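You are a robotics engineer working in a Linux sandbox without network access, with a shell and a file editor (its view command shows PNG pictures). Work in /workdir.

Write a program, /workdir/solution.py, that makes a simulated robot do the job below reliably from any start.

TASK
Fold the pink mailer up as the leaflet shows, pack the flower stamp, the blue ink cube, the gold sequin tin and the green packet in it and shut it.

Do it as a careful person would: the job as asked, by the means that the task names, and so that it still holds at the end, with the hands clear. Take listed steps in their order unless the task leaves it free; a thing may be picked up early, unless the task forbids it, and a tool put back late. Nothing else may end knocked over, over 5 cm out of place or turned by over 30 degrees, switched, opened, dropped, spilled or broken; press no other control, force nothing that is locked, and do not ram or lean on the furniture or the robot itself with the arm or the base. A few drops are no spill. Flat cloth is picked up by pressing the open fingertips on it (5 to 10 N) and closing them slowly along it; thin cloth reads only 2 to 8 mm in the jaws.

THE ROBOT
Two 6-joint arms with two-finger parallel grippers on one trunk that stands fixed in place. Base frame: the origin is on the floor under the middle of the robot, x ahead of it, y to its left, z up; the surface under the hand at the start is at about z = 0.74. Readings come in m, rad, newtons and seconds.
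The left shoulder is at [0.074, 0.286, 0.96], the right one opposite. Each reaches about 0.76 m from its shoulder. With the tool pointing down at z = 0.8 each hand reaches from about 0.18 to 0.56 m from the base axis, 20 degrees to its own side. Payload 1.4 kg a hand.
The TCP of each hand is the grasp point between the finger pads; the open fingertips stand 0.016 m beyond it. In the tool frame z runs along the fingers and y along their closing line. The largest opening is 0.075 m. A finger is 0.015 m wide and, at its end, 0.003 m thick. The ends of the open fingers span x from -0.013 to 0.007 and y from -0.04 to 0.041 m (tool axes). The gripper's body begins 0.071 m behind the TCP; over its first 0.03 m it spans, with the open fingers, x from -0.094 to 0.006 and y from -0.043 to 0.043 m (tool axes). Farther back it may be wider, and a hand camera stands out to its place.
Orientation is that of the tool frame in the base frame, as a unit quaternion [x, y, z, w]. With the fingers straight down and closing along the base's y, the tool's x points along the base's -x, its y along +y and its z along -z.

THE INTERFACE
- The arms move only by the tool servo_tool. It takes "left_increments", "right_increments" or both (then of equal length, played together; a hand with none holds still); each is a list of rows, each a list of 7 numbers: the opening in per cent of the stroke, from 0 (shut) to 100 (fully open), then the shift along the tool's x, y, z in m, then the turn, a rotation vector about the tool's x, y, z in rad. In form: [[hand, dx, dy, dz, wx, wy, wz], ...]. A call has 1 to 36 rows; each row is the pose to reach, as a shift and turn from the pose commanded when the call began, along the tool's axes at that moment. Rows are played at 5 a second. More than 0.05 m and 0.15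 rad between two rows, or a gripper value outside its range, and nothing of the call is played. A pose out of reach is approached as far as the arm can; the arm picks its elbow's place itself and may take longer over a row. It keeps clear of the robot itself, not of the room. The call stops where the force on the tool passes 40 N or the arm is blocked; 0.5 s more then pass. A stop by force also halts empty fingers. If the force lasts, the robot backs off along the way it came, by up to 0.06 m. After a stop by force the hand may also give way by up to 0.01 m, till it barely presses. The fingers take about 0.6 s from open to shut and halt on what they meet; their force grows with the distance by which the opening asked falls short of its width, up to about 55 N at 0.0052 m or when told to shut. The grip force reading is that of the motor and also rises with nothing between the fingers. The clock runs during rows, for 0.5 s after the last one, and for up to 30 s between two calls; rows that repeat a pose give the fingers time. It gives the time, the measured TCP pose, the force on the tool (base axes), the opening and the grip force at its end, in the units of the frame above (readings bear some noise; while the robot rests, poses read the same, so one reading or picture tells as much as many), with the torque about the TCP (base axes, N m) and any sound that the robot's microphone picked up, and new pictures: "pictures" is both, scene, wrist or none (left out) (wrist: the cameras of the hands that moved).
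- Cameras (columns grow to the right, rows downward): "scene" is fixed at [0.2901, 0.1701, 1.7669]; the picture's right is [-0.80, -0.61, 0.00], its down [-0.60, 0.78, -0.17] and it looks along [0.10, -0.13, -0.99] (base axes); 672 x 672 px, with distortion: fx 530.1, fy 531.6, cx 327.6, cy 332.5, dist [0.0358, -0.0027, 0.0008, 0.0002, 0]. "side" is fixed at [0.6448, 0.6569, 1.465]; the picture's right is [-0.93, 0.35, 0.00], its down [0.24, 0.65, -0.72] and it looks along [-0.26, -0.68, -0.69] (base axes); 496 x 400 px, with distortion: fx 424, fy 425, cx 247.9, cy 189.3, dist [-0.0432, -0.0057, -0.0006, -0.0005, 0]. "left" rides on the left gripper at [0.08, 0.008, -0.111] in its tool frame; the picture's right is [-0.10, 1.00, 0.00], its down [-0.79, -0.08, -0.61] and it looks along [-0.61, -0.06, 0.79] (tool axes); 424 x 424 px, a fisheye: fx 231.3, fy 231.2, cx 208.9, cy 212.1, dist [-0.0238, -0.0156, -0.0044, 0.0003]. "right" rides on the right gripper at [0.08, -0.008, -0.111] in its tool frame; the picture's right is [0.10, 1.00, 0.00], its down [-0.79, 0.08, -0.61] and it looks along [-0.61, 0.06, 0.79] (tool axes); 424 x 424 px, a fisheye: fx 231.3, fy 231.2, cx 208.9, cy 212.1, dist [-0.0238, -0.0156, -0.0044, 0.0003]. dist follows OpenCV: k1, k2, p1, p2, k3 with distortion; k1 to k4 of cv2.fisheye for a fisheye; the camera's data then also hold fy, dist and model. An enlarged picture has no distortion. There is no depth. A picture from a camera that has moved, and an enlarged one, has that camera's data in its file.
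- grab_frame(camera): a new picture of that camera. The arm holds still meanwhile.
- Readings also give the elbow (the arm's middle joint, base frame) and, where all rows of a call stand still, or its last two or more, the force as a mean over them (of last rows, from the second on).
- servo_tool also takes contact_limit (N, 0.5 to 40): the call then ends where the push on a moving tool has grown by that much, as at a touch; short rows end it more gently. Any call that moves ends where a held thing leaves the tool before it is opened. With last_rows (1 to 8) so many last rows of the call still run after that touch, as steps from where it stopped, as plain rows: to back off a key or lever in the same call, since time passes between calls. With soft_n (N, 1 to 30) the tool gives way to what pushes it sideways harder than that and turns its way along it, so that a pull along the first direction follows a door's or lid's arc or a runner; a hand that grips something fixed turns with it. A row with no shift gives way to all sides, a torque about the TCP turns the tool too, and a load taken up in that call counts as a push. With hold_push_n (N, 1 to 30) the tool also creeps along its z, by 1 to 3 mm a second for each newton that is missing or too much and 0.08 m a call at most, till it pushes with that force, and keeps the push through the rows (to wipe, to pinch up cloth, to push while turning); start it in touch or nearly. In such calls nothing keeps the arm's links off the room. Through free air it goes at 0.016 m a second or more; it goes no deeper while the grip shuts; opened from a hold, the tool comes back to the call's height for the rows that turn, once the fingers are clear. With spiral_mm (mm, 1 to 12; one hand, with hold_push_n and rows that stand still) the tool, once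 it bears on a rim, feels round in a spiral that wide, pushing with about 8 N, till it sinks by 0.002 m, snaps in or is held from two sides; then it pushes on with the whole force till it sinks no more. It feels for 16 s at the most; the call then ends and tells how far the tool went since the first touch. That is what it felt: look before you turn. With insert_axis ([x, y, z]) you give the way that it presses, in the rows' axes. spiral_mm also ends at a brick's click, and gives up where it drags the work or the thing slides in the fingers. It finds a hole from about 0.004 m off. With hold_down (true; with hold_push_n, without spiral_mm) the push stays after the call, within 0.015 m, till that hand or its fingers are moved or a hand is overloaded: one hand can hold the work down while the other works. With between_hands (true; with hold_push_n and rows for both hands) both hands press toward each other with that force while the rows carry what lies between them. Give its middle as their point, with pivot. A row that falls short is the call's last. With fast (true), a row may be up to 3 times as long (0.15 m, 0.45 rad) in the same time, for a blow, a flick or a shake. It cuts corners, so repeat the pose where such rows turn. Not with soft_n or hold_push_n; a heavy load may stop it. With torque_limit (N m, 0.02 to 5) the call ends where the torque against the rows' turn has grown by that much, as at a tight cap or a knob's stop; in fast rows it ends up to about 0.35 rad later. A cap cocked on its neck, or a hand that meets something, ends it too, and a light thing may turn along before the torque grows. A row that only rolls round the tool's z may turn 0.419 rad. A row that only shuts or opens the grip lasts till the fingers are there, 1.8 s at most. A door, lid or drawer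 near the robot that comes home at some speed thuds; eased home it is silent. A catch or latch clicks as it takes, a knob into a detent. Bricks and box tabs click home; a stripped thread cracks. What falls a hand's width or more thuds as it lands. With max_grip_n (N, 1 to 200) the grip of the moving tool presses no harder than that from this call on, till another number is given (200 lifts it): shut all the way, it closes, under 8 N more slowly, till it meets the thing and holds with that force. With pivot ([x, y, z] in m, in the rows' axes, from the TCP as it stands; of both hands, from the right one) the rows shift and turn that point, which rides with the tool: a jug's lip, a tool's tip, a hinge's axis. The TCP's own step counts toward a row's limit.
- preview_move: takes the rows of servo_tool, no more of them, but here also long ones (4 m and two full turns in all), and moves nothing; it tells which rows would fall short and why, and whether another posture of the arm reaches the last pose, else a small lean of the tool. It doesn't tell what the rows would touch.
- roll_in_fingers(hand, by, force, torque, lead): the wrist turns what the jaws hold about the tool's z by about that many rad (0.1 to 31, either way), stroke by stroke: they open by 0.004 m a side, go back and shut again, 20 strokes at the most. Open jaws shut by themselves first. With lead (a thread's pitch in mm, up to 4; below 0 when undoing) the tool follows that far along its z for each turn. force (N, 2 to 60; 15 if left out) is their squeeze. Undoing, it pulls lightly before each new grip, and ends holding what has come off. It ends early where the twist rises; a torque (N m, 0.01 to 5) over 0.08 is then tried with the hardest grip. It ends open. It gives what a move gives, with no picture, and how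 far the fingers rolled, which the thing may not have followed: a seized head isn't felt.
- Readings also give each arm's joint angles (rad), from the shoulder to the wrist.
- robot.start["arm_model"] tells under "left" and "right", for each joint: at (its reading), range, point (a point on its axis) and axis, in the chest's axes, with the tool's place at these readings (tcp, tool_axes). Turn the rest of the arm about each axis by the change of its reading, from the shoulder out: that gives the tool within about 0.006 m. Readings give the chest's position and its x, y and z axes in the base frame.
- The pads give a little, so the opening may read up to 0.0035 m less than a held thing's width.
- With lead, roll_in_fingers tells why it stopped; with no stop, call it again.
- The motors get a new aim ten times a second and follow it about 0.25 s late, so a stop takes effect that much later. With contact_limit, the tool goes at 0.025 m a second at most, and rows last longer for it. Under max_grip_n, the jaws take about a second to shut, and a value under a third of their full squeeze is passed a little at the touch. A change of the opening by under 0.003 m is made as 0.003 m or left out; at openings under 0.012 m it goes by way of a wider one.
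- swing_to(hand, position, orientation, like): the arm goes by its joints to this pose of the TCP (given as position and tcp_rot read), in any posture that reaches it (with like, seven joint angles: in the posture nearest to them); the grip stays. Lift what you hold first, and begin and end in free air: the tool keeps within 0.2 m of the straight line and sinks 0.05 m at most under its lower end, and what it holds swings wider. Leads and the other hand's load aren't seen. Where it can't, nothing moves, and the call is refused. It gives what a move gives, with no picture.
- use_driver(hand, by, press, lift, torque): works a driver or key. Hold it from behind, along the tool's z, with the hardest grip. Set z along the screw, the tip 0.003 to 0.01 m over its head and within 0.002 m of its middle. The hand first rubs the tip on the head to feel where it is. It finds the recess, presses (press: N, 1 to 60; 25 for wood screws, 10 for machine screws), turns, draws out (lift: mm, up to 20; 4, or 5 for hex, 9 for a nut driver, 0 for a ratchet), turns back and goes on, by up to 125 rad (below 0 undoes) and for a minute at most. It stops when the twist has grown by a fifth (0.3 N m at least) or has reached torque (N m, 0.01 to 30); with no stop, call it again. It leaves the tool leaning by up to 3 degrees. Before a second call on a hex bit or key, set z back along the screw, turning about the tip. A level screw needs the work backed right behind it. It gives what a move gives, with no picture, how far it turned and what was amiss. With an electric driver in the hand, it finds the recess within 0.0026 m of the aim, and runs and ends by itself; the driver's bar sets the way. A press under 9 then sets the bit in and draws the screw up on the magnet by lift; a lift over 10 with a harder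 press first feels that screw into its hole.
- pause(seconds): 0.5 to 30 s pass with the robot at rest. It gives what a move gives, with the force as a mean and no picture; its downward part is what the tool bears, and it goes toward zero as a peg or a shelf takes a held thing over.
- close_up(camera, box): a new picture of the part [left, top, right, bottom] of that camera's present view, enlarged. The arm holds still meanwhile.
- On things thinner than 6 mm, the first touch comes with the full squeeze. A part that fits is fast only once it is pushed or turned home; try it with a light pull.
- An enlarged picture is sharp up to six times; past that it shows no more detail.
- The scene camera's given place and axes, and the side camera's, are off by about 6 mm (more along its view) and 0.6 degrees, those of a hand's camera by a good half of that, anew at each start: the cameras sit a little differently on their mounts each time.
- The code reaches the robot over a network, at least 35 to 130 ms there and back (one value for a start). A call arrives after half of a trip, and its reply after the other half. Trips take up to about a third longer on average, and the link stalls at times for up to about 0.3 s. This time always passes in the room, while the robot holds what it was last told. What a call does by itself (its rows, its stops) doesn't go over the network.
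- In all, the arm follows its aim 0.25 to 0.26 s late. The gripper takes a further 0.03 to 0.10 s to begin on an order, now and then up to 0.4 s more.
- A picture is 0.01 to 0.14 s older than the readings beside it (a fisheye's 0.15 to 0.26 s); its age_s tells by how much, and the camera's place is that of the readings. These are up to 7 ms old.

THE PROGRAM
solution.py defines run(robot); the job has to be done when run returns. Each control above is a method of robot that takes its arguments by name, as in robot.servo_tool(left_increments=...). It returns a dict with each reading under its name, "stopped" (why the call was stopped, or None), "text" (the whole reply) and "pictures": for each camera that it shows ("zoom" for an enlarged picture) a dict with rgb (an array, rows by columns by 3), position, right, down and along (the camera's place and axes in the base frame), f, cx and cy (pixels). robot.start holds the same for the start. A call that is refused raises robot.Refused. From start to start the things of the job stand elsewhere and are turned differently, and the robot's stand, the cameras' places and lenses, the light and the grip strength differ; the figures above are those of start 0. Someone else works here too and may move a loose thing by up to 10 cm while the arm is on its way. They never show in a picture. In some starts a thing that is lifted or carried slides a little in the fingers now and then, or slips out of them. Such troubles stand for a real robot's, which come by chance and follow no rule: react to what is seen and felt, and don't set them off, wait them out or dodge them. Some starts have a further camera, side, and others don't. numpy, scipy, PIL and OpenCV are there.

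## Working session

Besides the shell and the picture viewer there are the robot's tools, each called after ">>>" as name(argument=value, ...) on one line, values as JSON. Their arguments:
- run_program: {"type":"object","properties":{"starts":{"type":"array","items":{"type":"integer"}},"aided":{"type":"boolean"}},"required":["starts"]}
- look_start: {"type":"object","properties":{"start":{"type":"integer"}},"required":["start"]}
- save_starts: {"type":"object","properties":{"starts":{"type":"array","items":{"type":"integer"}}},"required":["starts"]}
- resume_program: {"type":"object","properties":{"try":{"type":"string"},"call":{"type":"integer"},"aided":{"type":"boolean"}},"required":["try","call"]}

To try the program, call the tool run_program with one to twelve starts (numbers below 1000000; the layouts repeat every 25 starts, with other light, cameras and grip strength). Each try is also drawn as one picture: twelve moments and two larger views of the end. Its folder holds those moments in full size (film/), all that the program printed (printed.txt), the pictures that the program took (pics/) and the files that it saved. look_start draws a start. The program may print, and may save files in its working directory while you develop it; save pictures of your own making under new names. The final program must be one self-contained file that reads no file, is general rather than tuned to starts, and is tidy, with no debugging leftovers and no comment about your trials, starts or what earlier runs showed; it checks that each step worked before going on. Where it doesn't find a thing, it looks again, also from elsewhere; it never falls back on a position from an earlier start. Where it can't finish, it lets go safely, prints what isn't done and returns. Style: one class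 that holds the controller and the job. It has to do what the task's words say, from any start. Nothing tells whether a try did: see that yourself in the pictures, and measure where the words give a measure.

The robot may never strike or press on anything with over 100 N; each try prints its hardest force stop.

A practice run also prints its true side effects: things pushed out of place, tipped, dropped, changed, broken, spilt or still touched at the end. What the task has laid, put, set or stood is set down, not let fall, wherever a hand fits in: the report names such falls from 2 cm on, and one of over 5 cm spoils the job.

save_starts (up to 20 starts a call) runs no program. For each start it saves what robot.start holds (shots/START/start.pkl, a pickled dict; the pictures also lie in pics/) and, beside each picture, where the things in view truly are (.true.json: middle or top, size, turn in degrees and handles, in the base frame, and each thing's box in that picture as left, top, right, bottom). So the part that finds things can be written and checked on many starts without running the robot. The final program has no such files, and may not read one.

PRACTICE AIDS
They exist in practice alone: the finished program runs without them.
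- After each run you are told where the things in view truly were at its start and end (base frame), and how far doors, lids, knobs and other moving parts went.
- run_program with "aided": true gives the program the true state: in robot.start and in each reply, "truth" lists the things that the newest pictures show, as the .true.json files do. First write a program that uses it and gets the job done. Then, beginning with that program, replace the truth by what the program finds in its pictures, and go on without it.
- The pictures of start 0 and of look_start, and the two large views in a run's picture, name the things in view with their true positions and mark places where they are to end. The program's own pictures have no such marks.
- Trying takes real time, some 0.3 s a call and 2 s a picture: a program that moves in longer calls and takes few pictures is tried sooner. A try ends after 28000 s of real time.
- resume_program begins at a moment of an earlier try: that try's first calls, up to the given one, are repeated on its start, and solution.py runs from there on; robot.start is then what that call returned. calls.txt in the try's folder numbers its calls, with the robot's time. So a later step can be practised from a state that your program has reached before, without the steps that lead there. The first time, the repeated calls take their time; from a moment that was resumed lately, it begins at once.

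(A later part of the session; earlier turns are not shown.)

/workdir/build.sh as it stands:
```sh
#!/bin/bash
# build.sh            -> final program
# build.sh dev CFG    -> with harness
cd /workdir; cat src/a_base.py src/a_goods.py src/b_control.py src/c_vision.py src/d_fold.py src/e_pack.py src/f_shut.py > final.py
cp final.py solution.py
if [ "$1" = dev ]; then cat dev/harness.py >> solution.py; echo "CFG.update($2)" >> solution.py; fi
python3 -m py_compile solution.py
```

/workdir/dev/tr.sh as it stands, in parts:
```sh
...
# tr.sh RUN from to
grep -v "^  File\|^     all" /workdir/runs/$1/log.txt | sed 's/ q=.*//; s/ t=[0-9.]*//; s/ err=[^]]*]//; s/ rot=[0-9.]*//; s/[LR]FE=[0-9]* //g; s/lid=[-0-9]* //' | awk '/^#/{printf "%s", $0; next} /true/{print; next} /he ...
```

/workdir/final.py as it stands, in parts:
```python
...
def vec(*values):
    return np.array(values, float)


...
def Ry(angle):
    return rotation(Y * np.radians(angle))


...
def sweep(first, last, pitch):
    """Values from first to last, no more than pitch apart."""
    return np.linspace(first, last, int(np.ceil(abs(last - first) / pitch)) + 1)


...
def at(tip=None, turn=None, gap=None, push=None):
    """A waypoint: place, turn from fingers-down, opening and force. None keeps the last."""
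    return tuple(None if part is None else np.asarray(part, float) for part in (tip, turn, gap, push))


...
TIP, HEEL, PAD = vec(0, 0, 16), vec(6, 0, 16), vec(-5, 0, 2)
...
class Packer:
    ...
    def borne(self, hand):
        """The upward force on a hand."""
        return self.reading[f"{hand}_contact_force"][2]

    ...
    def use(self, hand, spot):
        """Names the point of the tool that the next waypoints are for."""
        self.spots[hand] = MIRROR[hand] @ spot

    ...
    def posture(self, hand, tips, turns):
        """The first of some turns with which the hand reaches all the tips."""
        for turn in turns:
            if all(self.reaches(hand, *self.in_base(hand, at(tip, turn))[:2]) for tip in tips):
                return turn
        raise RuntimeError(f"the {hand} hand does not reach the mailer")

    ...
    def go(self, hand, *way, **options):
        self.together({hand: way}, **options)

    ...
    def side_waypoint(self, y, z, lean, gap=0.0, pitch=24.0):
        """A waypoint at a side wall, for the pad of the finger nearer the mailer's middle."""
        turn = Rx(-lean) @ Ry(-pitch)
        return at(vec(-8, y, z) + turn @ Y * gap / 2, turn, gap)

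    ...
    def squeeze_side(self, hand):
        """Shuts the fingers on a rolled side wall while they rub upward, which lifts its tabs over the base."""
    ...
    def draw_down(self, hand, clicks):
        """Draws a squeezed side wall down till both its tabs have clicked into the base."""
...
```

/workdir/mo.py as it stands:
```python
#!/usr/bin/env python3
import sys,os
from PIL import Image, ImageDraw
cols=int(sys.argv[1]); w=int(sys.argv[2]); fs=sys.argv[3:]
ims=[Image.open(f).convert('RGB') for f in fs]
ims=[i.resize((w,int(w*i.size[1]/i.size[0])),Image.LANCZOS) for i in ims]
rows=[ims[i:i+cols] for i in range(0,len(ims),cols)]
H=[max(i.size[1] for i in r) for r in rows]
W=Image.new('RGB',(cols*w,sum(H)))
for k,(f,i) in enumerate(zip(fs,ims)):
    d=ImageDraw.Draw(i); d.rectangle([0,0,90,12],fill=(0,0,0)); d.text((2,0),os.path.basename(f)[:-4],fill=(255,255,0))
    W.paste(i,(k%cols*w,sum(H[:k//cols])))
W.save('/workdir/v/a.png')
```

```bash
cd /workdir && grep -v "^  File\|^     all" runs/114_start1004/log.txt | sed 's/ q=.*//; s/ t=[0-9.]*//; s/ err=[^]]*]//; s/ rot=[0-9.]*//; s/LFE=[0-9]* //g; s/lid=[-0-9]* //; s/LW=[0-9]* //' | awk '/^#/{printf "%s", $0; next} /true/{print; next} /heard|Error/{print}' | sed 's/  */ /g' | sed -n "7,48p" | cut -c1-200
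```

```text
#177 right_back r tip=[ 85.6 -168. 42.9] F=[ 1.9 -0.4 -2.2] gap=0.0 true front=90 LBE=89 RBE=84 [416. 191. 7. 0.]
#178 roll_side r tip=[ -7.2 -250.2 12.8] F=[-0.2 0.8 0.3] gap=0.0 true front=90 back=92 LBE=89 [416. 192. 7. 0.]
#179 roll_side l tip=[-61.1 60. 37.4] F=[-1. -0.6 1.3] gap=2.4 true front=90 back=92 LBE=89 LO=6 RO=-3 [417. 193. 7. 6.]
#180 roll_side r tip=[ -7.7 -214.7 8.5] F=[-1. 0.7 0.5] gap=0.0 true front=90 back=92 LBE=89 LO=6 RO=-3 [417. 193. 7. 6.]
#181 roll_side l tip=[-62.6 55. 31.9] F=[-0.6 1.4 9. ] gap=2.4 true front=90 LBE=89 RFE=90 RO=7 RT=4 RI=4 [418. 193. 7. 0.]
#182 roll_side r tip=[ -4.4 -79.9 86.8] F=[-1.8 -0.5 1.9] gap=60.5 true front=90 LBE=89 RFE=90 RBE=90 RO=90 RT=44 RI=13 [418. 193. 8. 0.]
#183 roll_side r tip=[ -2.8 -81.4 31.1] F=[0.5 0.9 2.4] gap=33.3 true front=90 back=89 LBE=89 RFE=90 RBE=90 RO=90 RT=99 RI=47 [418. 193. 8. 0.]
#184 squeeze_side r tip=[ -1.9 -86. 27.1] F=[-0.3 0.8 1.6] gap=29.4 true front=90 back=89 LBE=89 RFE=90 RBE=90 RO=90 RT=99 RI=55 [418. 193. 8. 0.]
#185 squeeze_side r tip=[ -7.7 -97.1 37.5] F=[-0.8 -0.8 -4.1] gap=8.6 true front=91 back=88 LBE=89 RFE=90 RBE=90 RO=90 RT=72 RI=108 [415. 187. 7. 2.]
#186 draw_down r tip=[ -7.6 -97. 37. ] F=[ 0.3 0.7 -2.1] gap=8.6 true front=91 back=88 LBE=89 RFE=90 RBE=90 RO=90 RT=72 RI=108 [415. 187. 7. 2.]
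#187 draw_down r tip=[ -8.1 -97.6 35. ] F=[-0.6 -0.5 0.3] gap=8.6 true front=91 back=88 LBE=89 RFE=90 RBE=90 RO=90 RT=72 RI=108 [415. 187. 7. 1.]
#188 draw_down r tip=[ -8.3 -96.2 33.3] F=[0.8 0.2 0.3] gap=8.6 true front=91 back=88 LBE=89 RFE=90 RBE=90 RO=90 RT=73 RI=108 [415. 187. 7. 1.]
#189 draw_down r tip=[ -8.5 -95.7 30.2] F=[1.3 0.4 3.2] gap=8.6 true front=91 back=88 LBE=89 RFE=90 RBE=90 RO=90 RT=73 RI=107 [415. 189. 7. 1.]
#190 draw_down r tip=[ -8.1 -95.5 30.3] F=[-0.6 -1. 4.4] gap=8.6 true front=91 back=88 LBE=89 RFE=90 RBE=90 RO=90 RT=73 RI=107 [415. 189. 7. 1.]
#191 draw_down r tip=[ -7.8 -95.6 29.2] F=[-0.3 -1.3 8.2] gap=8.6 true front=90 back=88 LBE=89 RFE=90 RBE=90 RO=90 RT=73 RI=107 [415. 189. 7. 0.]
#192 draw_down r tip=[ -8. -95.9 28.2] F=[-0.7 -1.6 11. ] gap=8.6 true front=90 back=88 LBE=89 RFE=90 RBE=90 RO=90 RT=73 RI=107 [415. 189. 7. 0.]
#193 draw_down r tip=[ -7.9 -95.8 27.7] F=[-1.3 -0.9 17.6] gap=8.6 true front=90 back=88 LBE=89 RFE=90 RBE=90 RO=90 RT=73 RI=107 [415. 189. 7. 0.]
#194 draw_down r tip=[ -8.7 -95.8 26.7] F=[-2.6 -3.3 18.7] gap=8.6 true front=90 back=88 LBE=89 RFE=90 RBE=90 RO=90 RT=73 RI=107 [415. 189. 7. 0.]
#195 draw_down r tip=[ -7.7 -96.3 28.9] F=[-3.1 -2.9 3.5] gap=8.6 true front=90 back=88 LBE=89 RFE=90 RBE=90 RO=90 RT=73 RI=107 [415. 189. 7. 0.]
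#196 release l tip=[-60.7 53.5 32.4] F=[-1.1 -0.2 -0. ] gap=32.2 true front=90 back=88 LBE=89 RFE=90 RBE=90 RO=90 RT=73 RI=107 [415. 189. 7. 0.]
#197 withdraw l tip=[-60.8 95.7 89.6] F=[-0.5 -0. -1.2] gap=32.2 true front=90 back=88 LBE=89 RFE=90 RBE=90 RO=90 RT=73 RI=107 [415. 189. 7. 0.]
#198 press_back_ear l tip=[25. 94.3 32.9] F=[-0.9 0.7 1.2] gap=35.0 true LBE=89 RFE=90 RBE=90 RO=90 RT=73 RI=107 [415. 189. 7. 0.]
#199 pinch l tip=[24.4 93.1 32.8] F=[-0.4 -0.2 0.5] gap=2.2 true LBE=90 RFE=90 RBE=90 RO=90 RT=73 RI=107 [415. 191. 7. 0.]
#200 lean l tip=[19.6 94.2 31.1] F=[ 3.5 -0.9 2.9] gap=2.2 true LBE=89 RFE=90 RBE=90 RO=90 RT=73 RI=107 [414. 191. 8. 0.]
#201 lean l tip=[14.1 93.5 27.1] F=[ 4.2 -1.6 8.5] gap=2.4 true LBE=89 RFE=90 RBE=90 RO=90 RT=73 RI=107 [414. 191. 8. 0.]
#202 lean l tip=[ 9.1 94.3 24.2] F=[ 6.5 -1.7 12.2] gap=2.2 true LBE=89 RFE=90 RBE=90 RO=90 RT=73 RI=107 [413. 191. 8. 0.]
#203 lean l tip=[ 6.7 93.7 23.4] F=[ 2.8 -0.2 16.1] gap=2.2 true LBE=88 RFE=90 RBE=90 RO=90 RT=73 RI=107 [412. 192. 9. 0.]
#204 draw_down r tip=[ -6.3 -93.9 30.3] F=[-1. -1.7 0.2] gap=8.6 true LBE=89 RFE=90 RBE=90 RO=90 RT=73 RI=107 [412. 192. 9. 0.]
#205 draw_down r tip=[ -6.8 -94.3 29.7] F=[-2.4 -1.4 3.7] gap=8.6 true LBE=89 RFE=90 RBE=90 RO=90 RT=73 RI=107 [412. 192. 9. 0.]
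#206 draw_down r tip=[ -6.9 -94.4 29.2] F=[-0.8 -0.8 7.7] gap=8.6 true LBE=89 RFE=90 RBE=90 RO=90 RT=73 RI=107 [412. 192. 9. 0.]
#207 draw_down r tip=[ -7. -94.5 28. ] F=[-0.1 0.5 11.8] gap=8.6 true LBE=89 RFE=90 RBE=90 RO=90 RT=73 RI=107 [412. 192. 9. 0.]
#208 draw_down r tip=[ -7.8 -93.8 27.5] F=[-0.4 -1.2 15.4] gap=8.6 true LBE=89 RFE=90 RBE=90 RO=90 RT=73 RI=107 [412. 192. 9. 0.]
#209 draw_down r tip=[ -7.5 -94.1 27.3] F=[-2.2 -1.1 19.2] gap=8.6 true LBE=89 RFE=90 RBE=90 RO=90 RT=73 RI=107 [412. 192. 9. 0.]
#210 draw_down r tip=[ -7.6 -94.7 25.6] F=[-4. -3.1 19.8] gap=8.6 true LBE=89 RFE=90 RBE=90 RO=90 RT=73 RI=107 [412. 192. 9. 0.]
#211 draw_down r tip=[ -7.2 -95.1 25.7] F=[-5.2 -2.9 24.5] gap=8.6 true LBE=88 RFE=90 RBE=90 RO=90 RT=73 RI=107 [412. 192. 9. 0.]
#212 draw_down r tip=[ -6.8 -95.2 25.4] F=[-5.5 -4.5 27.6] gap=8.6 true LBE=88 RFE=90 RBE=90 RO=90 RT=74 RI=107 [412. 192. 9. 0.]
#213 draw_down r tip=[ -5.8 -94.2 29.4] F=[-2.2 -3.4 1.4] gap=8.6 true LBE=88 RFE=90 RBE=90 RO=90 RT=74 RI=107 [412. 192. 9. 0.]
#214 lock_side r tip=[ -8.2 -94. 21. ] F=[-0.2 -0.2 -0. ] gap=29.8 true LBE=88 RFE=90 RBE=90 RO=90 RT=74 RI=105 [412. 192. 9. 0.]
#215 squeeze_side r tip=[ -8.8 -95.7 21.3] F=[1.5 1. 0.5] gap=29.8 true LBE=88 RFE=90 RBE=90 RO=90 RT=74 RI=105 [412. 192. 9. 0.]
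#216 squeeze_side r tip=[ -9.4 -94.3 36.4] F=[ 0.8 1.7 -4. ] gap=8.6 true LBE=89 RFE=90 RBE=90 RO=90 RT=75 RI=106 [411. 192. 9. 1.]
#217 draw_down r tip=[ -8.6 -94.5 36.5] F=[-1.7 0.1 -2.7] gap=9.1 true LBE=89 RFE=90 RBE=90 RO=90 RT=75 RI=105 [411. 192. 9. 1.]
#218 draw_down r tip=[ -9.9 -94.3 34.1] F=[-2.5 -1.1 -0. ] gap=9.1 true LBE=89 RFE=90 RBE=90 RO=90 RT=75 RI=105 [411. 192. 9. 1.]
```

```bash
cd /workdir && for r in runs/113_*; do for k in 7 8; do echo -n "${r#runs/113_start} $k: "; sed -n "/== $k /,/== $((k+1)) /p" $r/log.txt | grep "squeeze_side\|draw_down\|heard\|level_top\|lock_side\|press_back" | python3 -c "
import sys,re
out=[]
for l in sys.stdin:
    if 'heard' in l: out.append('*'*l.count('click')); continue
    m=re.search(r't=\S+ (\w+) . tip=\[([^]]*)\].*F=\[([^]]*)\] gap=(\S+)',l)
    z=float(m[2].split()[2]); f=float(m[3].split()[2])
    out.append({'squeeze_side':'S','draw_down':'','level_top':'L','lock_side':'O','press_back_ear':'P'}[m[1]]+f'{z:.0f}/{f:.0f}')
print(' '.join(out)[:330])
"; done; done
```

```text
1000 7: S26/1 S36/-4 36/0 34/-0 32/1 30/2 29/7 28/11 27/14 27/16 ** 24/19 26/4 O21/-0 O100/-1 L78/0 L70/4 L69/8 L68/10 L68/13 L67/15 L66/20 L66/22 L98/-0
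1000 8: S24/2 S38/-5 37/-2 35/-1 32/-0 30/2 28/4 27/16 ** 24/18 25/4 O20/0 O99/-1 L77/1 L69/0 L66/3 L65/7 L64/11 L62/14 L62/22 L99/-1
1001 7: S27/2 S37/-5 36/-2 35/0 33/1 32/3 29/5 29/9 28/14 ** 27/16 29/2 O22/0 O98/-0 L77/-0 L70/4 L70/5 L67/7 L67/10 L65/14 L64/17 L63/21 L100/-1
1001 8: S24/3 S37/-6 37/-2 34/-1 32/1 29/0 27/5 ** 26/14 27/5 O21/1 O99/-1 L77/0 L70/-0 L66/0 L66/6 L64/8 L62/13 L61/15 L60/22 L100/0
1002 7: S27/2 S37/-3 36/-1 35/1 34/1 31/5 30/9 30/11 ** 29/14 30/1 O23/0 O97/0 L75/0 L71/6 L70/10 L68/12 L68/14 L67/16 L66/20 L65/22 L101/-1
1002 8: S26/1 S39/-5 39/-3 37/-2 34/0 31/2 27/4 27/11 ** 25/15 27/5 O20/0 O100/-2 L77/1 L69/1 L65/0 L65/6 L63/12 L62/14 L61/17 L60/24 L99/-1
1003 7: S26/2 S37/-4 35/-1 34/-1 33/-0 32/4 30/7 29/13 28/14 27/14 ** 25/18 29/5 O24/0 O99/-0 L78/0 L68/0 L68/3 L66/7 L66/10 L64/12 L63/14 L62/16 L99/-1
1003 8: S24/1 S39/-6 38/-3 36/-1 33/-0 30/0 28/2 26/10 ** 24/15 26/4 O20/0 O98/0 L76/1 L69/1 L66/0 L64/4 L64/11 L62/14 L61/17 L60/21 L98/-0
1004 7: 1004 8: 
1005 7: S27/2 S38/-4 37/-3 35/-0 34/0 31/0 30/5 29/8 28/13 27/15 ** 26/19 29/1 O21/-0 O98/-1 L78/1 L70/3 L70/7 L68/9 L67/13 L67/14 L65/18 L64/21 L98/-0
1005 8: S25/2 S38/-6 38/-2 35/-1 33/-0 31/1 28/4 27/11 ** 25/21 26/6 O20/-0 O99/-1 L77/0 L69/1 L66/0 L64/6 L64/12 L62/16 L62/21 L100/-0
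1006 7: S27/2 S36/-5 35/-2 34/1 32/1 30/5 29/6 28/11 26/14 ** 25/18 27/3 O21/0 O99/-1 L77/1 L70/0 L67/1 L64/0 L63/6 L62/9 L61/12 L60/12 L100/-0
1006 8: S24/2 S38/-5 37/-2 35/0 32/-0 30/1 28/7 ** 27/16 28/6 O20/0 O99/-2 L77/0 L68/1 L66/2 L65/5 L63/12 L62/15 L61/18 L60/24 L100/-0
1008 7: S26/3 S36/-4 36/-2 35/2 33/1 30/3 30/10 29/13 28/14 ** 27/18 30/4 O21/-0 O98/-0 L77/1 L70/0 L66/-0 L64/4 L64/6 L62/8 L61/13 L60/16 L98/-1
1008 8: S24/2 S39/-6 38/-4 36/-1 32/1 31/1 28/3 27/11 ** 25/20 26/5 O21/1 O100/-1 L77/1 L69/1 L66/2 L65/5 L63/12 L62/14 L61/21 L60/25 L99/-1
1009 7: S28/2 S37/-4 36/-4 36/-1 32/0 32/3 30/8 30/12 28/17 28/22 28/27 30/6 P35/0 32/1 30/6 30/9 30/14 29/16 28/20 28/24 25/28 30/4 O21/1 S21/-2 S37/-5 36/-2 35/-0 32/1 31/1 29/8 29/11 28/16 27/18 25/18 27/2 O22/1 S22/-1 S37/-5 36/-3 35/-1 32/2 32/4 31/9 30/14 30/18 26/17 25/18 ** 26/1 O22/0 O100/-0 L79/-0 L72/0 L69/3 L67/9 L67/12 L66/
1009 8: S25/2 S38/-6 38/-3 36/-1 34/0 31/1 29/2 27/11 ** 26/17 27/1 O20/-1 O99/-1 L76/1 L69/1 L66/1 L65/5 L64/9 L63/12 L61/17 L60/24 L99/-2
1010 7: S26/1 S36/-5 35/-2 34/-1 32/1 31/4 30/8 28/12 28/16 26/21 26/25 29/7 P33/2 30/2 29/5 28/11 28/15 27/20 26/24 26/28 29/6 O21/1 S21/0 S36/-6 34/-2 33/-1 31/1 30/8 30/13 29/17 28/20 27/24 23/22 26/4 O20/0 S21/0 S37/-4 36/-1 35/-0 33/5 32/9 32/15 31/16 30/21 29/24 ** 25/22 27/5 O20/0 O98/-0 L77/1 L69/-0 L68/4 L68/9 L66/14 L67/16 L65
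1010 8: S24/2 S39/-4 39/-3 36/-1 33/0 31/0 28/2 27/10 26/18 ** 23/21 24/6 O20/-0 O100/-1 L78/1 L69/0 L66/1 L64/5 L64/9 L62/14 L61/19 L60/23 L99/-1
1018 7: S24/2 S35/-5 33/-2 32/-0 31/1 27/0 25/3 24/6 23/10 23/13 22/16 24/1 P33/1 24/2 24/3 24/8 23/12 23/14 22/18 17/17 15/18 ** 13/17 15/2 O20/-0 O98/-1 L76/0 L69/-0 L68/6 L67/9 L66/12 L66/16 L66/18 L65/22 L98/-1
1018 8: S25/2 S38/-5 38/-2 36/1 32/2 30/5 ** 29/15 29/6 O21/-0 O99/-1 L78/1 L69/1 L67/1 L65/3 L64/10 L62/15 L61/20 L60/26 L100/-1
1024 7: S26/2 S37/-4 36/-1 34/1 32/1 29/4 28/8 28/12 28/16 ** 25/18 28/5 O20/-1 O98/-0 L77/0 L70/3 L70/6 L69/12 L67/14 L67/15 L66/18 L65/22 L99/-1
1024 8: S25/2 S38/-5 38/-3 36/-1 33/0 30/1 28/3 27/12 ** 25/19 25/5 O20/-0 O99/-1 L78/-0 L69/1 L67/1 L64/4 L64/9 L62/13 L61/18 L60/24 L99/-1Traceback (most recent call last):
  File "<string>", line 7, in <module>
    z=float(m[2].split()[2]); f=float(m[3].split()[2])
            ~^^^
TypeError: 'NoneType' object is not subscriptable
```

```bash
cd /workdir && cat exp.sh && cat dev/e62.py && cat > dev/e63.py <<'E'
class Exp(Dev):
    def lock_side(s, hand):
        clicks = s.clicks
        s.squeeze_side(hand)
        s.draw_down(hand, clicks)
        s.go(hand, s.side_waypoint(78.8, 20, 0, 30), dwell=2, grip=200)
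        s.go(hand, s.side_waypoint(79.8, 100, 0, 30))
    def level_top(self, hand):
        place = vec(-4, 92.5, 0)
        self.use(hand, HEEL)
        turn = self.posture(hand, (place + 55 * Z, place + 100 * Z), (Ry(-pitch) for pitch in sweep(4, 44, 4)))
        self.go(hand, at(place + 92 * Z, turn, 0), at(place + 76 * Z))
        for z in sweep(68, 32, 3):
            self.go(hand, at(place + z * Z), dwell=1)
            if self.borne(hand) > 33:
                break
        self.go(hand, at(place + 100 * Z))
def run(robot): Exp(robot).run()
E
./exp.sh dev/e63.py "resume=('113_start1004',7),stop=8,loud=True,trace=[7],retry=False"
cat > dev/tt.sh <<'E'
#!/bin/bash
# tt.sh RUN pattern : trace lines matching
grep -v "^  File\|^     all" /workdir/runs/$1/log.txt | sed 's/ q=.*//; s/ t=[0-9.]*//; s/ rot=[0-9.]*//; s/[LR][FB]E=[0-9]* //g; s/lid=[-0-9]* //; s/LW=[0-9]* //' | awk '/^#/{printf "%s", $0; next} /true/{print; next} /heard|Error/{print}' | sed 's/  */ /g; s/ true//' | grep "$2" | cut -c1-200
E
chmod +x dev/tt.sh
```

```text
#!/bin/bash
# exp.sh FILE CFG
cd /workdir; ./build.sh dev "$2"; cat $1 >> solution.py; python3 -m py_compile solution.py
class Exp(Dev):
    first=True
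    def lock_side(s,hand):
        if s.first:
            s.first=False; s.squeeze_side(hand); s.go(hand, s.side_waypoint(78.8, 20, 0, 30), dwell=2, grip=200); raise RuntimeError('made up')
        Dev.lock_side(s,hand)
def run(robot): Exp(robot).run()
```

>>> resume_program(try="113_start1004", call=167, aided=true)

```text
start 1004: the program ran to its end; ended at 364 s after 52 calls; force stops 0; side effects: none; picture: runs/115_start1004/film.png
truly, at the start (base frame, m): pink mailer middle [0.418, 0.217, 0.741], turned -103.0 degrees; flower stamp middle [0.312, -0.145, 0.757], turned -92.0 degrees; pink mailer inside top [0.421, 0.216, 0.743], turned -103.0 degrees; blue ink cube middle [0.385, -0.155, 0.757], turned -106.0 degrees; gold sequin tin middle [0.458, -0.165, 0.757], turned -98.0 degrees; green packet middle [0.53, -0.175, 0.757], turned -94.0 degrees; swap goods board middle [0.421, -0.16, 0.744], turned -98.0 degrees; pink mailer right front ear middle [0.301, 0.117, 0.741], turned to -0.0 degrees (shut 90.0, open 0.0); pink mailer right inner wall middle [0.374, 0.023, 0.741], turned to 0.0 degrees (shut 90.0, open 0.0); pink mailer right wall top middle [0.382, 0.056, 0.741], turned to 0.0 degrees (shut 90.0, open 0.0); pink mailer right outer wall middle [0.389, 0.09, 0.741], turned to 0.0 degrees (shut 90.0, open 0.0); pink mailer front wall middle [0.327, 0.237, 0.741], turned to 0.0 degrees (shut 90.0, open 0.0); pink mailer right back ear middle [0.48, 0.078, 0.741], turned to 0.0 degrees (shut 90.0, open 0.0); pink mailer back wall middle [0.509, 0.197, 0.741], turned to -0.0 degrees (shut 90.0, open 0.0); pink mailer left front ear middle [0.355, 0.356, 0.741], turned to -0.0 degrees (shut 90.0, open 0.0); pink mailer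 right lid wing middle [0.575, 0.069, 0.741], turned to 0.0 degrees (shut 90.0, open 0.0)
truly, at the end (base frame, m): pink mailer middle [0.416, 0.188, 0.741], turned -83.0 degrees; flower stamp middle [0.312, -0.145, 0.757], turned -92.0 degrees; pink mailer inside top [0.42, 0.189, 0.743], turned -83.0 degrees; blue ink cube middle [0.385, -0.155, 0.757], turned -106.0 degrees; gold sequin tin middle [0.458, -0.165, 0.757], turned -98.0 degrees; green packet middle [0.53, -0.175, 0.757], turned -94.0 degrees; pink mailer left lid wing middle [0.481, 0.308, 0.863], turned to 4.9 degrees (shut 90.0, open 0.0); pink mailer right wall top middle [0.427, 0.094, 0.805], turned to 82.0 degrees (shut 90.0, open 0.0); pink mailer right lid wing middle [0.51, 0.089, 0.863], turned to 0.3 degrees (shut 90.0, open 0.0); pink mailer left inner wall middle [0.391, 0.386, 0.743], turned to 0.0 degrees (shut 90.0, open 0.0); pink mailer left wall top middle [0.395, 0.352, 0.742], turned to 0.4 degrees (shut 90.0, open 0.0); pink mailer right outer wall middle [0.428, 0.091, 0.773], turned to 89.6 degrees (shut 90.0, open 0.0); pink mailer right front ear middle [0.394, 0.09, 0.772], turned to 89.5 degrees (shut 90.0, open 0.0); pink mailer right inner wall middle [0.427, 0.098, 0.774], turned to 97.2 degrees (shut 90.0, open 0.0); pink mailer left back ear middle [0.438, 0.288, 0.773], turned to 88.6 degrees (shut 90.0, open 0.0); pink mailer left outer wall middle [0.399, 0.317, 0.742], turned to 0.8 degrees (shut 90.0, open 0.0)
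truly, parts that move: pink mailer right front ear turns from 90 (shut) to 0 (open) degrees: -0 at the start, -0 to 90 on the way, 89.5 at the end; pink mailer right inner wall turns from 90 (shut) to 0 (open) degrees: 0 at the start, 0 to 109 on the way, 97.2 at the end; pink mailer right wall top turns from 90 (shut) to 0 (open) degrees: 0 at the start, 0 to 98.9 on the way, 82 at the end; pink mailer right outer wall turns from 90 (shut) to 0 (open) degrees: 0 at the start, -3.3 to 90.4 on the way, 89.6 at the end; pink mailer front wall turns from 90 (shut) to 0 (open) degrees: 0 at the start, 0 to 91.2 on the way, 90.1 at the end; pink mailer right back ear turns from 90 (shut) to 0 (open) degrees: 0 at the start, 0 to 90 on the way, 89.5 at the end; pink mailer back wall turns from 90 (shut) to 0 (open) degrees: -0 at the start, -0 to 92.2 on the way, 88.1 at the end; pink mailer left front ear turns from 90 (shut) to 0 (open) degrees: -0 at the start, -0 to 92.1 on the way, 92 at the end
resumed 113_start1004 7
== 7 the right wall @167 t=291.2 real=0
  look12 #173 share=0.86 box=[413.6 192.4   7.7] d=[-5.4 -0.6 -0.3] tilt=0.0 back=71/71 LFE=100/92 LBE=96/89
  look13 #219 share=0.84 box=[411.4 188.3   7.1] d=[-4.6  0.3  0.1] tilt=0.0 LBE=97/89 RT=90/82 RI=90/97
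== 8 the left wall @219 t=363.8 real=224
```

```bash
cd /workdir && dev/tt.sh 115_start1004 "squeeze\|lock_side\|level\|heard"
```

```text
#184 squeeze_side r tip=[ -2.3 -87.6 25.8] err=[5.7 8.2 3.7] F=[-0.9 0.4 1.3] gap=30.7 front=90 back=89 RO=90 RT=99 RI=56 [418. 193. 8. 0.]
#185 squeeze_side r tip=[ -8.2 -97.3 37.1] err=[-0.2 -3.5 -2.9] F=[ 0.6 -1. -4.1] gap=8.5 front=91 back=87 RO=90 RT=71 RI=109 [416. 186. 7. 2.]
#196 lock_side r tip=[ -7.6 -93.1 21.3] err=[0.5 0.7 1.3] F=[-0.5 -0.9 0.9] gap=30.1 front=90 back=87 RO=90 RT=78 RI=101 [416. 189. 7. 0.]
#197 lock_side r tip=[ -8.5 -95.1 98.9] err=[-0.4 -0.3 -1.1] F=[-0.8 -0.7 -0.6] gap=30.1 front=90 RO=90 RT=78 RI=101 [416. 189. 7. 0.]
#198 level_top r tip=[ -3.3 -93.5 76.9] err=[ 0.7 -1. 0.9] F=[ 1.8 1.3 -0.2] gap=0.0 front=90 RO=90 RT=78 RI=101 [416. 189. 7. 0.]
#199 level_top r tip=[ -3.4 -92.3 70.3] err=[0.6 0.3 2.3] F=[ 0.3 -0.1 1.5] gap=0.0 front=90 RO=90 RT=78 RI=101 [416. 189. 7. 0.]
 heard 200 click, click
#200 level_top r tip=[ -4.2 -93. 65.5] err=[-0.2 -0.5 0.5] F=[0.9 1.2 1.3] gap=0.0 front=90 RO=90 RT=81 RI=99 [416. 189. 7. 0.]
#201 level_top r tip=[ -3.8 -92.7 65.6] err=[ 0.2 -0.2 3.6] F=[1.1 0.8 3.8] gap=0.0 front=90 RO=90 RT=81 RI=99 [416. 189. 7. 0.]
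#202 level_top r tip=[ -3.7 -92.6 64.6] err=[ 0.4 -0.1 5.6] F=[0.1 1. 8.1] gap=0.0 front=90 RO=90 RT=81 RI=98 [416. 189. 7. 0.]
#203 level_top r tip=[ -3.6 -92.6 63.4] err=[ 0.4 -0.1 7.4] F=[-0.5 -0.6 10. ] gap=0.0 front=90 RO=90 RT=82 RI=98 [416. 189. 7. 0.]
#204 level_top r tip=[ -3.4 -91.2 56.5] err=[0.6 1.3 3.5] F=[-0.5 -0.1 1.4] gap=0.0 front=90 RO=90 RT=82 RI=97 [416. 189. 7. 0.]
#205 level_top r tip=[ -2.8 -90.1 52.5] err=[1.2 2.4 2.5] F=[ 0.5 -0.1 1.8] gap=0.0 front=90 RO=90 RT=82 RI=97 [416. 189. 7. 0.]
#206 level_top r tip=[ -2.7 -89.5 50.4] err=[1.3 3. 3.4] F=[-0.2 1.2 2. ] gap=0.0 front=90 RO=90 RT=82 RI=97 [416. 189. 7. 0.]
#207 level_top r tip=[ -2.6 -89. 46.8] err=[1.4 3.5 2.8] F=[-0.3 1.7 2.6] gap=0.0 front=90 RO=90 RT=82 RI=97 [416. 189. 7. 0.]
#208 level_top r tip=[ -2.5 -88.6 43.2] err=[1.5 3.9 2.2] F=[1.1 1.7 1. ] gap=0.0 front=90 RO=90 RT=82 RI=97 [416. 189. 7. 0.]
#209 level_top r tip=[ -2. -88.2 41.9] err=[2. 4.4 3.9] F=[-0.1 0.9 2.6] gap=0.0 front=90 RO=90 RT=82 RI=97 [416. 189. 7. 0.]
#210 level_top r tip=[ -1.4 -87.2 39.7] err=[2.6 5.3 4.7] F=[0.5 1.2 1.8] gap=0.0 front=90 back=88 RO=90 RT=82 RI=97 [416. 189. 7. 0.]
#211 level_top r tip=[ -0.8 -86.1 37. ] err=[3.2 6.4 5. ] F=[1.2 2.1 3.4] gap=0.0 front=90 back=88 RO=90 RT=82 RI=97 [416. 189. 7. 0.]
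#212 level_top r tip=[ -7.2 -92.2 98.2] err=[-3.1 0.3 -1.8] F=[-1.5 -2.3 -0.3] gap=0.0 front=90 RO=90 RT=82 RI=97 [416. 188. 7. 0.]
```

```bash
cd /workdir && sed -n '/== 13/,$p' runs/113_start1018/log.txt | grep -v '^  File\|^    [a-z^~]\|^     *[~^]\|^Trace\|^$\|rest [lr]\|^     all\| l tip' | sed 's/ t=[0-9.]*//; s/  */ /g' | cut -c1-170 | head -60
```

```text
== 13 packing the green packet @359 real=1144
 look24 #363 share=0.86 box=[409.7 64.3 7.9] lid=-17
 see green packet #365 scene 0.88 [ 614. -308. 749.] 40 h=17 0.3s
#367 approach r tip=[ 149. -394.5 94.7] err=[-2.1 2.4 -3.3] rot=0.6 F=[ 2.9 -0.4 -0.9] gap=74.6 q=[ -3 66 33 67 76 -45]
 see green packet #368 right 0.64 [ 583. -315. 749.] 40 h=17 0.3s
#369 rise r tip=[ 150.4 -394.7 94.6] err=[-0.7 2.1 -5.4] rot=0.6 F=[ 4.2 -0.7 0.4] gap=74.6 q=[ -3 67 32 67 76 -45]
#370 leave_goods r tip=[ -7.3 -247.4 126.3] err=[ 2.7 2.6 -3.7] rot=1.0 F=[-0.7 -0. -0.3] gap=74.6 q=[ 16 19 107 35 82 -28]
#372 approach r tip=[ 117.3 -396.7 86.1] err=[-2.1 2.8 -3. ] rot=1.0 F=[ 4. 0. -0.2] gap=74.6 q=[ -2 67 32 74 81 -46]
 see green packet #373 right 0.66 [ 580. -316. 749.] 40 h=17 0.3s
#374 approach r tip=[ 117.9 -398.1 14.8] err=[0.9 1.5 1.6] rot=0.1 F=[-0.3 0.1 1.3] gap=74.6 q=[ -2 67 48 57 82 -46]
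#375 carry r tip=[ 118.3 -397.6 11.9] err=[ 1.3 2.1 -1.2] rot=0.3 F=[-0.3 -0.3 0.9] gap=0.0 q=[ -2 67 49 56 81 -45]
#376 rise r tip=[ 115.9 -396.7 98.8] err=[-1.1 3. -1.2] rot=0.3 F=[ 3.2 -0.9 1.2] gap=0.0 q=[ -2 65 34 74 81 -45]
#377 leave_goods r tip=[ -6.5 -246.7 128.4] err=[ 3.5 3.3 -1.6] rot=0.8 F=[-1.5 -0.7 0.5] gap=0.0 q=[ 17 26 94 49 85 -27]
RuntimeError: the right hand does not hold the good
#382 release r tip=[ -8.4 -247. 129.4] err=[ 1.6 3. -0.6] rot=0.4 F=[-1.2 0.7 0.3] gap=32.0 q=[ 17 26 94 50 85 -27]
#383 withdraw r tip=[ -20.7 -256. 176.3] err=[ 1. 1.4 -1.7] rot=0.2 F=[-0.1 0.5 -0.7] gap=32.0 q=[ 16 21 89 59 85 -28]
#384 rise r tip=[ -20.7 -256. 176.3] err=[ 1. 1.4 -1.7] rot=0.2 F=[ 0.3 0.2 -0.1] gap=32.0 q=[ 16 21 89 59 85 -28]
 look25 #388 share=0.85 box=[409.9 64.2 7.9] 
 look26 #392 share=0.86 box=[409.9 64.3 7.8] lid=-17
 see green packet #394 scene 0.89 [ 618. -306. 749.] 40 h=17 0.3s
#396 approach r tip=[ 151.1 -391.1 92.4] err=[-4.5 4.2 -5.6] rot=1.6 F=[ 3.5 -1.2 -0.2] gap=74.9 q=[ -2 68 30 68 76 -45]
 see green packet #397 right none (1) None
#398 rise r tip=[ 156.3 -393.2 99.9] err=[ 0.6 2. -0.1] rot=0.3 F=[ 2.8 -0.7 -0.6] gap=74.9 q=[ -2 68 29 68 76 -45]
 STOP 399 stopped in row 8 (right hand): the arm was blocked; the commanded pose is now the measured one
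#399 leave_goods r tip=[ -8.1 -247.6 127.3] err=[0. 0. 0.] rot=0.0 F=[-0.6 0.5 -0.7] gap=74.9 q=[ 16 18 108 34 83 -27]
^^^^^^^^^^^^^^^^^^^^^^^^^^^
 {} if grip is None else {"max_grip_n": grip})
RuntimeError: stopped in row 8 (right hand): the arm was blocked; the commanded pose is now the measured one
#405 release r tip=[ -5.8 -247.3 129.3] err=[2.2 0.3 2. ] rot=0.5 F=[0. 0.2 0. ] gap=74.9 q=[ 16 18 107 34 83 -27]
#406 withdraw r tip=[ -25.1 -259. 173.9] err=[ 2.2 -0.6 1.7] rot=0.5 F=[-0.6 0.8 -0.1] gap=74.9 q=[ 14 11 105 43 82 -28]
#407 rise r tip=[ -25.1 -259. 173.9] err=[ 2.2 -0.6 1.7] rot=0.5 F=[-0.6 -0.7 -0.4] gap=74.9 q=[ 14 11 105 43 82 -28]
 look27 #412 share=0.87 box=[409.9 64. 7.8] 
 look28 #416 share=0.87 box=[410.1 64.1 7.8] lid=-17
 see green packet #418 scene 0.89 [ 618. -306. 749.] 40 h=17 0.3s
#420 approach r tip=[ 149.9 -393.4 94.7] err=[-5.8 1.6 -3.2] rot=1.7 F=[3.6 0.3 0.2] gap=74.9 q=[ -2 68 30 69 76 -45]
 see green packet #421 right 0.63 [ 582. -313. 749.] 45 h=17 0.3s
#422 rise r tip=[ 156.6 -395.8 103.6] err=[ 0.9 -0.9 3.6] rot=0.2 F=[ 2.7 -0.9 1.1] gap=74.9 q=[ -3 67 29 68 76 -45]
 STOP 423 stopped in row 8 (right hand): the arm was blocked; the commanded pose is now the measured one
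#423 leave_goods r tip=[ -8.4 -248.3 127.8] err=[0. 0. 0.] rot=0.0 F=[ 0. 0.1 -1.3] gap=74.9 q=[ 16 17 109 33 82 -28]
^^^^^^^^^^^^^^^^^^^^^^^^^^^
 {} if grip is None else {"max_grip_n": grip})
RuntimeError: stopped in row 8 (right hand): the arm was blocked; the commanded pose is now the measured one
#429 release r tip=[ -7. -248.1 129.7] err=[1.4 0.2 1.9] rot=0.2 F=[-0.9 -0.4 -0.3] gap=74.9 q=[ 16 17 108 34 82 -28]
#430 withdraw r tip=[ -28.4 -259.4 173.3] err=[-0.4 -0.1 0.9] rot=0.3 F=[ 0.6 -0.2 -1.1] gap=74.9 q=[ 14 10 107 43 82 -29]
#431 rise r tip=[ -28.3 -259.7 173.3] err=[-0.3 -0.4 0.8] rot=0.4 F=[ 0.3 0.9 -0.3] gap=74.9 q=[ 14 10 107 43 82 -29]
 look29 #436 share=0.87 box=[410.1 64.2 7.7] 
 look30 #440 share=0.87 box=[410.3 64.1 7.7] lid=-17
 see green packet #442 scene 0.89 [ 618. -306. 749.] 40 h=17 0.3s
#444 approach r tip=[ 152.7 -393.7 96.2] err=[-3.3 0.9 -1.7] rot=0.8 F=[ 3.3 -1. 0.4] gap=74.9 q=[ -2 67 32 67 76 -45]
 see green packet #445 right 0.63 [ 585. -313. 749.] 45 h=17 0.3s
#446 rise r tip=[ 153.7 -393.9 95.4] err=[-2.3 0.8 -4.6] rot=0.8 F=[ 3.8 -1.2 0.3] gap=74.9 q=[ -2 67 32 67 76 -45]
#447 leave_goods r tip=[ -9.4 -248.1 127.4] err=[ 0.6 1.9 -2.6] rot=0.9 F=[ 0.5 0.2 -0.4] gap=74.9 q=[ 16 17 108 34 82 -28]
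#449 approach r tip=[ 120.3 -395.2 89.1] err=[-2.2 1.9 -0.1] rot=0.6 F=[4.1 0.4 0.1] gap=74.9 q=[ 0 66 33 74 103 38]
 see green packet #450 right 0.64 [ 589. -299. 749.] 40 h=17 0.3s
#451 approach r tip=[ 128.7 -384.6 13.7] err=[-0.7 0.6 0.6] rot=0.4 F=[-0.5 -0.2 -0.8] gap=74.9 q=[ 1 70 42 60 104 39]
#452 carry r tip=[ 129.6 -385.9 12.3] err=[ 0.2 -0.6 -0.9] rot=0.1 F=[-0.2 0.2 -0.6] gap=0.0 q=[ 1 71 41 60 104 40]
#453 rise r tip=[ 130.9 -386.8 99. ] err=[ 1.4 -1.6 -1. ] rot=0.4 F=[ 1.8 -0.1 -0.1] gap=0.0 q=[ 1 66 32 73 104 40]
#454 leave_goods r tip=[ -7.8 -249.6 129.8] err=[ 2.3 0.4 -0.2] rot=0.9 F=[-1.4 -0.4 -0. ] gap=0.0 q=[ 19 26 94 54 107 57]
RuntimeError: the right hand does not hold the good
#459 release r tip=[ -9.8 -249.9 129.3] err=[ 0.2 0.1 -0.7] rot=0.4 F=[-0.8 0. 0.3] gap=32.0 q=[ 19 26 93 55 107 57]
```

```bash
cd /workdir && sed -n '/== 14/,$p' runs/113_start1009/log.txt | grep 'look\|  all\|fold_wing\|==' | sed 's/ t=[0-9.]*//; s/ q=.*//; s/  */ /g' | cut -c1-170 | head -48; grep -h "look.*lid=.*tuck" runs/113_*/log.txt | grep -v "tuck=4\|tuck=3" | sed 's/.*\] //' | tr '\n' ';'
```

```text
== 14 the right wing @417 real=1269
 look26 #421 share=0.88 box=[410.8 70.9 6.7] lid=-24
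 all front=92 back=91 lid=-24 LFE=90 LBE=90 LO=90 LT=90 LI=90 LW=4 RFE=90 RBE=90 RO=90 RT=90 RI=90 3.8s
#429 fold_wing l tip=[ 49.2 42.2 167.9] err=[-1.4 0.2 -0.2] rot=0.4 F=[-1.9 -1. -1. ] gap=2.4
#431 fold_wing r tip=[ 72.9 -119.1 141.9] err=[-1.3 2.9 1.5] rot=0.2 F=[1.2 0.1 0.6] gap=0.0
#432 fold_wing r tip=[ 36.5 -50.8 137.1] err=[0.1 0.3 0.7] rot=0.4 F=[-1.3 -1. -0.7] gap=0.0
#434 fold_wing r tip=[ 15.6 -172.2 135.7] err=[-0.8 -0.6 1.3] rot=0.2 F=[-0.5 -0.3 0.3] gap=0.0
#435 fold_wing l tip=[ 62.4 41.9 168.9] err=[ 1. -0.1 0.2] rot=0.5 F=[-2.6 0.6 0.1] gap=2.4
 look27 #441 share=0.89 box=[412.2 74.8 6.6] lid=1 RW=91
 all front=93 back=90 LFE=90 LBE=90 LO=90 LT=90 LI=90 LW=2 RFE=90 RBE=90 RO=90 RT=90 RI=90 RW=91 3.6s
== 15 the left wing @441 real=1360
#444 fold_wing r tip=[ 50.8 -39.5 168.6] err=[0.1 2.6 0.5] rot=0.3 F=[2.5 0.6 0.8] gap=2.4
#445 fold_wing l tip=[ 74.6 119.9 138.8] err=[ 0.4 -2.1 -1.6] rot=0.2 F=[ 1.6 0.8 -0.7] gap=0.0
#446 fold_wing l tip=[ 37.4 52.5 135.7] err=[ 1.1 1.4 -0.7] rot=0.6 F=[-1.8 1.2 0.8] gap=0.0
#448 fold_wing l tip=[ 15.4 172.7 135.6] err=[-1. 1.1 1.2] rot=0.3 F=[-0.6 -0.7 -0. ] gap=0.0
#449 fold_wing r tip=[ 60.6 -39.5 170.5] err=[-0.9 2.5 1.8] rot=0.9 F=[-2.1 -1.3 -0.7] gap=2.4
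 look28 #455 share=0.89 box=[412.7 75.6 6.2] lid=1 LW=71
 all front=93 back=90 LFE=90 LBE=90 LO=90 LT=90 LI=90 LW=71 RFE=90 RBE=90 RO=90 RT=90 RI=90 RW=91 3.9s
 File "solution.py", line 1678, in fold_wing
 look29 #466 share=0.91 box=[412.9 76. 6.2] lid=1 LW=72
 all front=93 back=90 LFE=90 LBE=90 LO=90 LT=90 LI=90 LW=72 RFE=90 RBE=90 RO=90 RT=90 RI=90 RW=92 3.9s
#469 fold_wing r tip=[ 49. -40.7 171.7] err=[-1.6 1.3 3.6] rot=0.5 F=[-2.3 0. -0.4] gap=2.6
#470 fold_wing l tip=[ 75.4 122.2 140.2] err=[ 1.2 0.3 -0.3] rot=0.2 F=[ 0.7 0.6 -0.5] gap=0.0
#471 fold_wing l tip=[ 38.3 50.6 137.6] err=[ 1.9 -0.5 1.2] rot=0.5 F=[-1.4 0.6 -0.4] gap=0.0
#473 fold_wing l tip=[ 16.1 172.3 134.1] err=[-0.2 0.7 -0.3] rot=0.2 F=[-0.6 -0.3 -0.2] gap=0.0
#474 fold_wing r tip=[ 60.8 -40.3 172.2] err=[-0.7 1.7 3.5] rot=0.9 F=[-3.3 -0.7 0.5] gap=2.6
 look30 #480 share=0.89 box=[414.6 76.2 5.9] lid=2 LW=72
 all front=93 back=90 lid=2 LFE=90 LBE=90 LO=90 LT=90 LI=90 LW=72 RFE=90 RBE=90 RO=90 RT=90 RI=90 RW=93 3.6s
 File "solution.py", line 1678, in fold_wing
 look31 #491 share=0.89 box=[414.8 76.1 5.8] lid=3 LW=72
 all front=93 back=90 lid=3 LFE=90 LBE=90 LO=90 LT=90 LI=90 LW=72 RFE=90 RBE=90 RO=90 RT=90 RI=90 RW=94 3.9s
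#494 fold_wing r tip=[ 48.5 -40. 169.7] err=[-2.1 2. 1.5] rot=0.3 F=[2.8 1.4 1.1] gap=2.4
#495 fold_wing l tip=[ 72.7 124. 140.7] err=[-1.5 2. 0.3] rot=0.1 F=[ 1.1 0.2 -0.3] gap=0.0
#496 fold_wing l tip=[ 38. 51.1 138.6] err=[1.7 0. 2.2] rot=0.7 F=[-2.4 1. -0.5] gap=0.0
#498 fold_wing l tip=[ 17.2 172.5 133.3] err=[ 0.8 0.9 -1. ] rot=0.2 F=[ 1.7 -0.4 -0.9] gap=0.0
#499 fold_wing r tip=[ 58. -40.5 170.8] err=[-3.5 1.5 2.1] rot=0.7 F=[-2.7 -0.8 0.2] gap=2.4
 look32 #505 share=0.86 box=[414. 75.1 5.7] lid=2 LW=71
 all front=93 back=90 lid=2 LFE=90 LBE=90 LO=90 LT=90 LI=90 LW=71 RFE=90 RBE=90 RO=90 RT=90 RI=90 RW=94 3.7s
 File "solution.py", line 1678, in fold_wing
 look33 #516 share=0.90 box=[414.1 74.7 5.5] lid=2 LW=71
 all front=93 back=90 LFE=90 LBE=90 LO=90 LT=90 LI=90 LW=71 RFE=90 RBE=90 RO=90 RT=90 RI=90 RW=94 3.8s
#519 fold_wing r tip=[ 49.8 -38.1 172.1] err=[-0.8 3.9 4. ] rot=0.5 F=[ 3.6 -0.5 1.5] gap=2.4
#520 fold_wing l tip=[ 74. 122.3 139.6] err=[-0.2 0.3 -0.9] rot=0.2 F=[0.9 1.1 0.5] gap=0.0
#521 fold_wing l tip=[ 38.1 50.6 137.9] err=[ 1.7 -0.5 1.5] rot=0.8 F=[-2.3 2.1 -0.6] gap=0.0
#523 fold_wing l tip=[ 17.7 171. 133.7] err=[ 1.3 -0.6 -0.6] rot=0.1 F=[-0.7 -0.2 0.4] gap=0.0
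#524 fold_wing r tip=[ 61. -40.8 171.7] err=[-0.5 1.2 3. ] rot=0.6 F=[-3. -0.9 0.7] gap=2.4
 look34 #530 share=0.91 box=[415.2 73.9 5. ] lid=1 LW=88
 all front=93 back=90 LFE=90 LBE=90 LO=90 LT=90 LI=90 LW=88 RFE=90 RBE=90 RO=90 RT=90 RI=90 RW=94 3.5s
 lid=89 tuck=89; lid=88 tuck=86; lid=89 tuck=89; lid=88 tuck=87; lid=85 tuck=87; lid=85 tuck=92; lid=85 tuck=92; lid=-5 tuck=52; lid=89 tuck=88; lid=89 tuck=80; lid=88 tuck=89; lid=89 tuck=89; lid=88 tuck=89;
```

```bash
cd /workdir && ls runs/113_start1018/pics | sed -n '1,3p;$p'; ls runs/113_start1018/pics | grep "^36[5-9]\|^37[0-4]\|^39[67]"; grep -n "grab_frame" runs/113_start1018/calls.txt | sed -n '/^36[5-9]\|^37/p'; ls dev/*.py | tr '\n' ' '; cat dev/lg.py | head -30
```

```text
000_left.json
000_left.png
000_right.json
478_right.png
365_scene.json
365_scene.png
368_right.json
368_right.png
373_scene.json
373_scene.png
374_left.json
374_left.png
365:365 560.8 s grab_frame
368:368 564.9 s grab_frame
373:373 573.6 s grab_frame
dev/back.py dev/c1.py dev/dry.py dev/dry2.py dev/dry3.py dev/dry4.py dev/e1.py dev/e10.py dev/e11.py dev/e12.py dev/e13.py dev/e14.py dev/e15.py dev/e16.py dev/e17.py dev/e18.py dev/e19.py dev/e2.py dev/e20.py dev/e21.py dev/e22.py dev/e23.py dev/e24.py dev/e25.py dev/e26.py dev/e27.py dev/e28.py dev/e29.py dev/e3.py dev/e30.py dev/e31.py dev/e32.py dev/e33.py dev/e34.py dev/e35.py dev/e36.py dev/e37.py dev/e38.py dev/e39.py dev/e4.py dev/e40.py dev/e41.py dev/e42.py dev/e43.py dev/e44.py dev/e45.py dev/e46.py dev/e47.py dev/e48.py dev/e49.py dev/e5.py dev/e50.py dev/e51.py dev/e52.py dev/e53.py dev/e54.py dev/e55.py dev/e56.py dev/e57.py dev/e58.py dev/e59.py dev/e6.py dev/e60.py dev/e61.py dev/e62.py dev/e63.py dev/e7.py dev/e8.py dev/e9.py dev/ed.py dev/est.py dev/exp1.py dev/g0.py dev/g1.py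 dev/g10.py dev/g2.py dev/g3.py dev/g4.py dev/g5.py dev/g6.py dev/g7.py dev/g8.py dev/g9.py dev/geo.py dev/h1.py dev/h2.py dev/h3.py dev/h4.py dev/harness.py dev/help.py dev/kin.py dev/lay.py dev/lg.py dev/lib.py dev/model.py dev/old_solution.py dev/prim.py dev/prim2.py dev/prim3.py dev/prim4.py dev/prim5.py dev/probe.py dev/side.py dev/t1.py dev/util.py dev/wall.py import sys,re
# lg.py run from-step [to-step] : compact log
L=open(f'/workdir/runs/{sys.argv[1]}/log.txt').read().split('\n'); a=int(sys.argv[2]); b=int(sys.argv[3]) if len(sys.argv)>3 else a
keep=sys.argv[4].split(',') if len(sys.argv)>4 else None
cur=-1; out=[]
for l in L:
    m=re.match(r'== (\d+)',l)
    if m: cur=int(m[1])
    if not a<=cur<=b: continue
    if re.match(r' *[~^]|  File|    [a-z]|line \d|Traceback|     all',l) or not l.strip(): continue
    l=re.sub(r'\s+',' ',l).replace('[ ','[').replace(' ]',']'); l=re.sub(r'(-?\d+\.\d*)(?=[ \]])',lambda m:f'{float(m[1]):.0f}' if abs(float(m[1]))>=1.5 or not l.startswith(' see') and not l.startswith(' look') else m[1],l)
    l=re.sub(r' t=\d+| q=\[.*?\]','',l) if l.startswith('#') else l
    if l.startswith(' true'):
        if keep: l=' '+' '.join(w for w in l.split(' ') if w.split('=')[0] in keep)+' '+l[l.find('['):]
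        out[-1]+=' |'+l; continue
    if re.match(r'#\d+ (rest|rise|withdraw) ',l): out.append('#skip'); continue
    out.append(l)
print('\n'.join(l for l in out if not l.startswith('#skip')))
```

```bash
cd /workdir && R=runs/113_start1018/pics; Q=runs/113_start1009/pics; ls $Q | grep "^45[3-6]"; python3 mo.py 3 420 $R/365_scene.png $R/368_right.png $R/374_*.png $Q/453_*.png $Q/454_*.png $Q/455_*.png; ls $R | grep "^37"
```

```text
373_scene.json
373_scene.png
374_left.json
374_left.png
375_right.json
375_right.pngTraceback (most recent call last):
  File "/workdir/mo.py", line 5, in <module>
    ims=[Image.open(f).convert('RGB') for f in fs]
         ~~~~~~~~~~^^^
    fp = builtins.open(filename, "rb")
FileNotFoundError: [Errno 2] No such file or directory: 'runs/113_start1009/pics/453_*.png'
```

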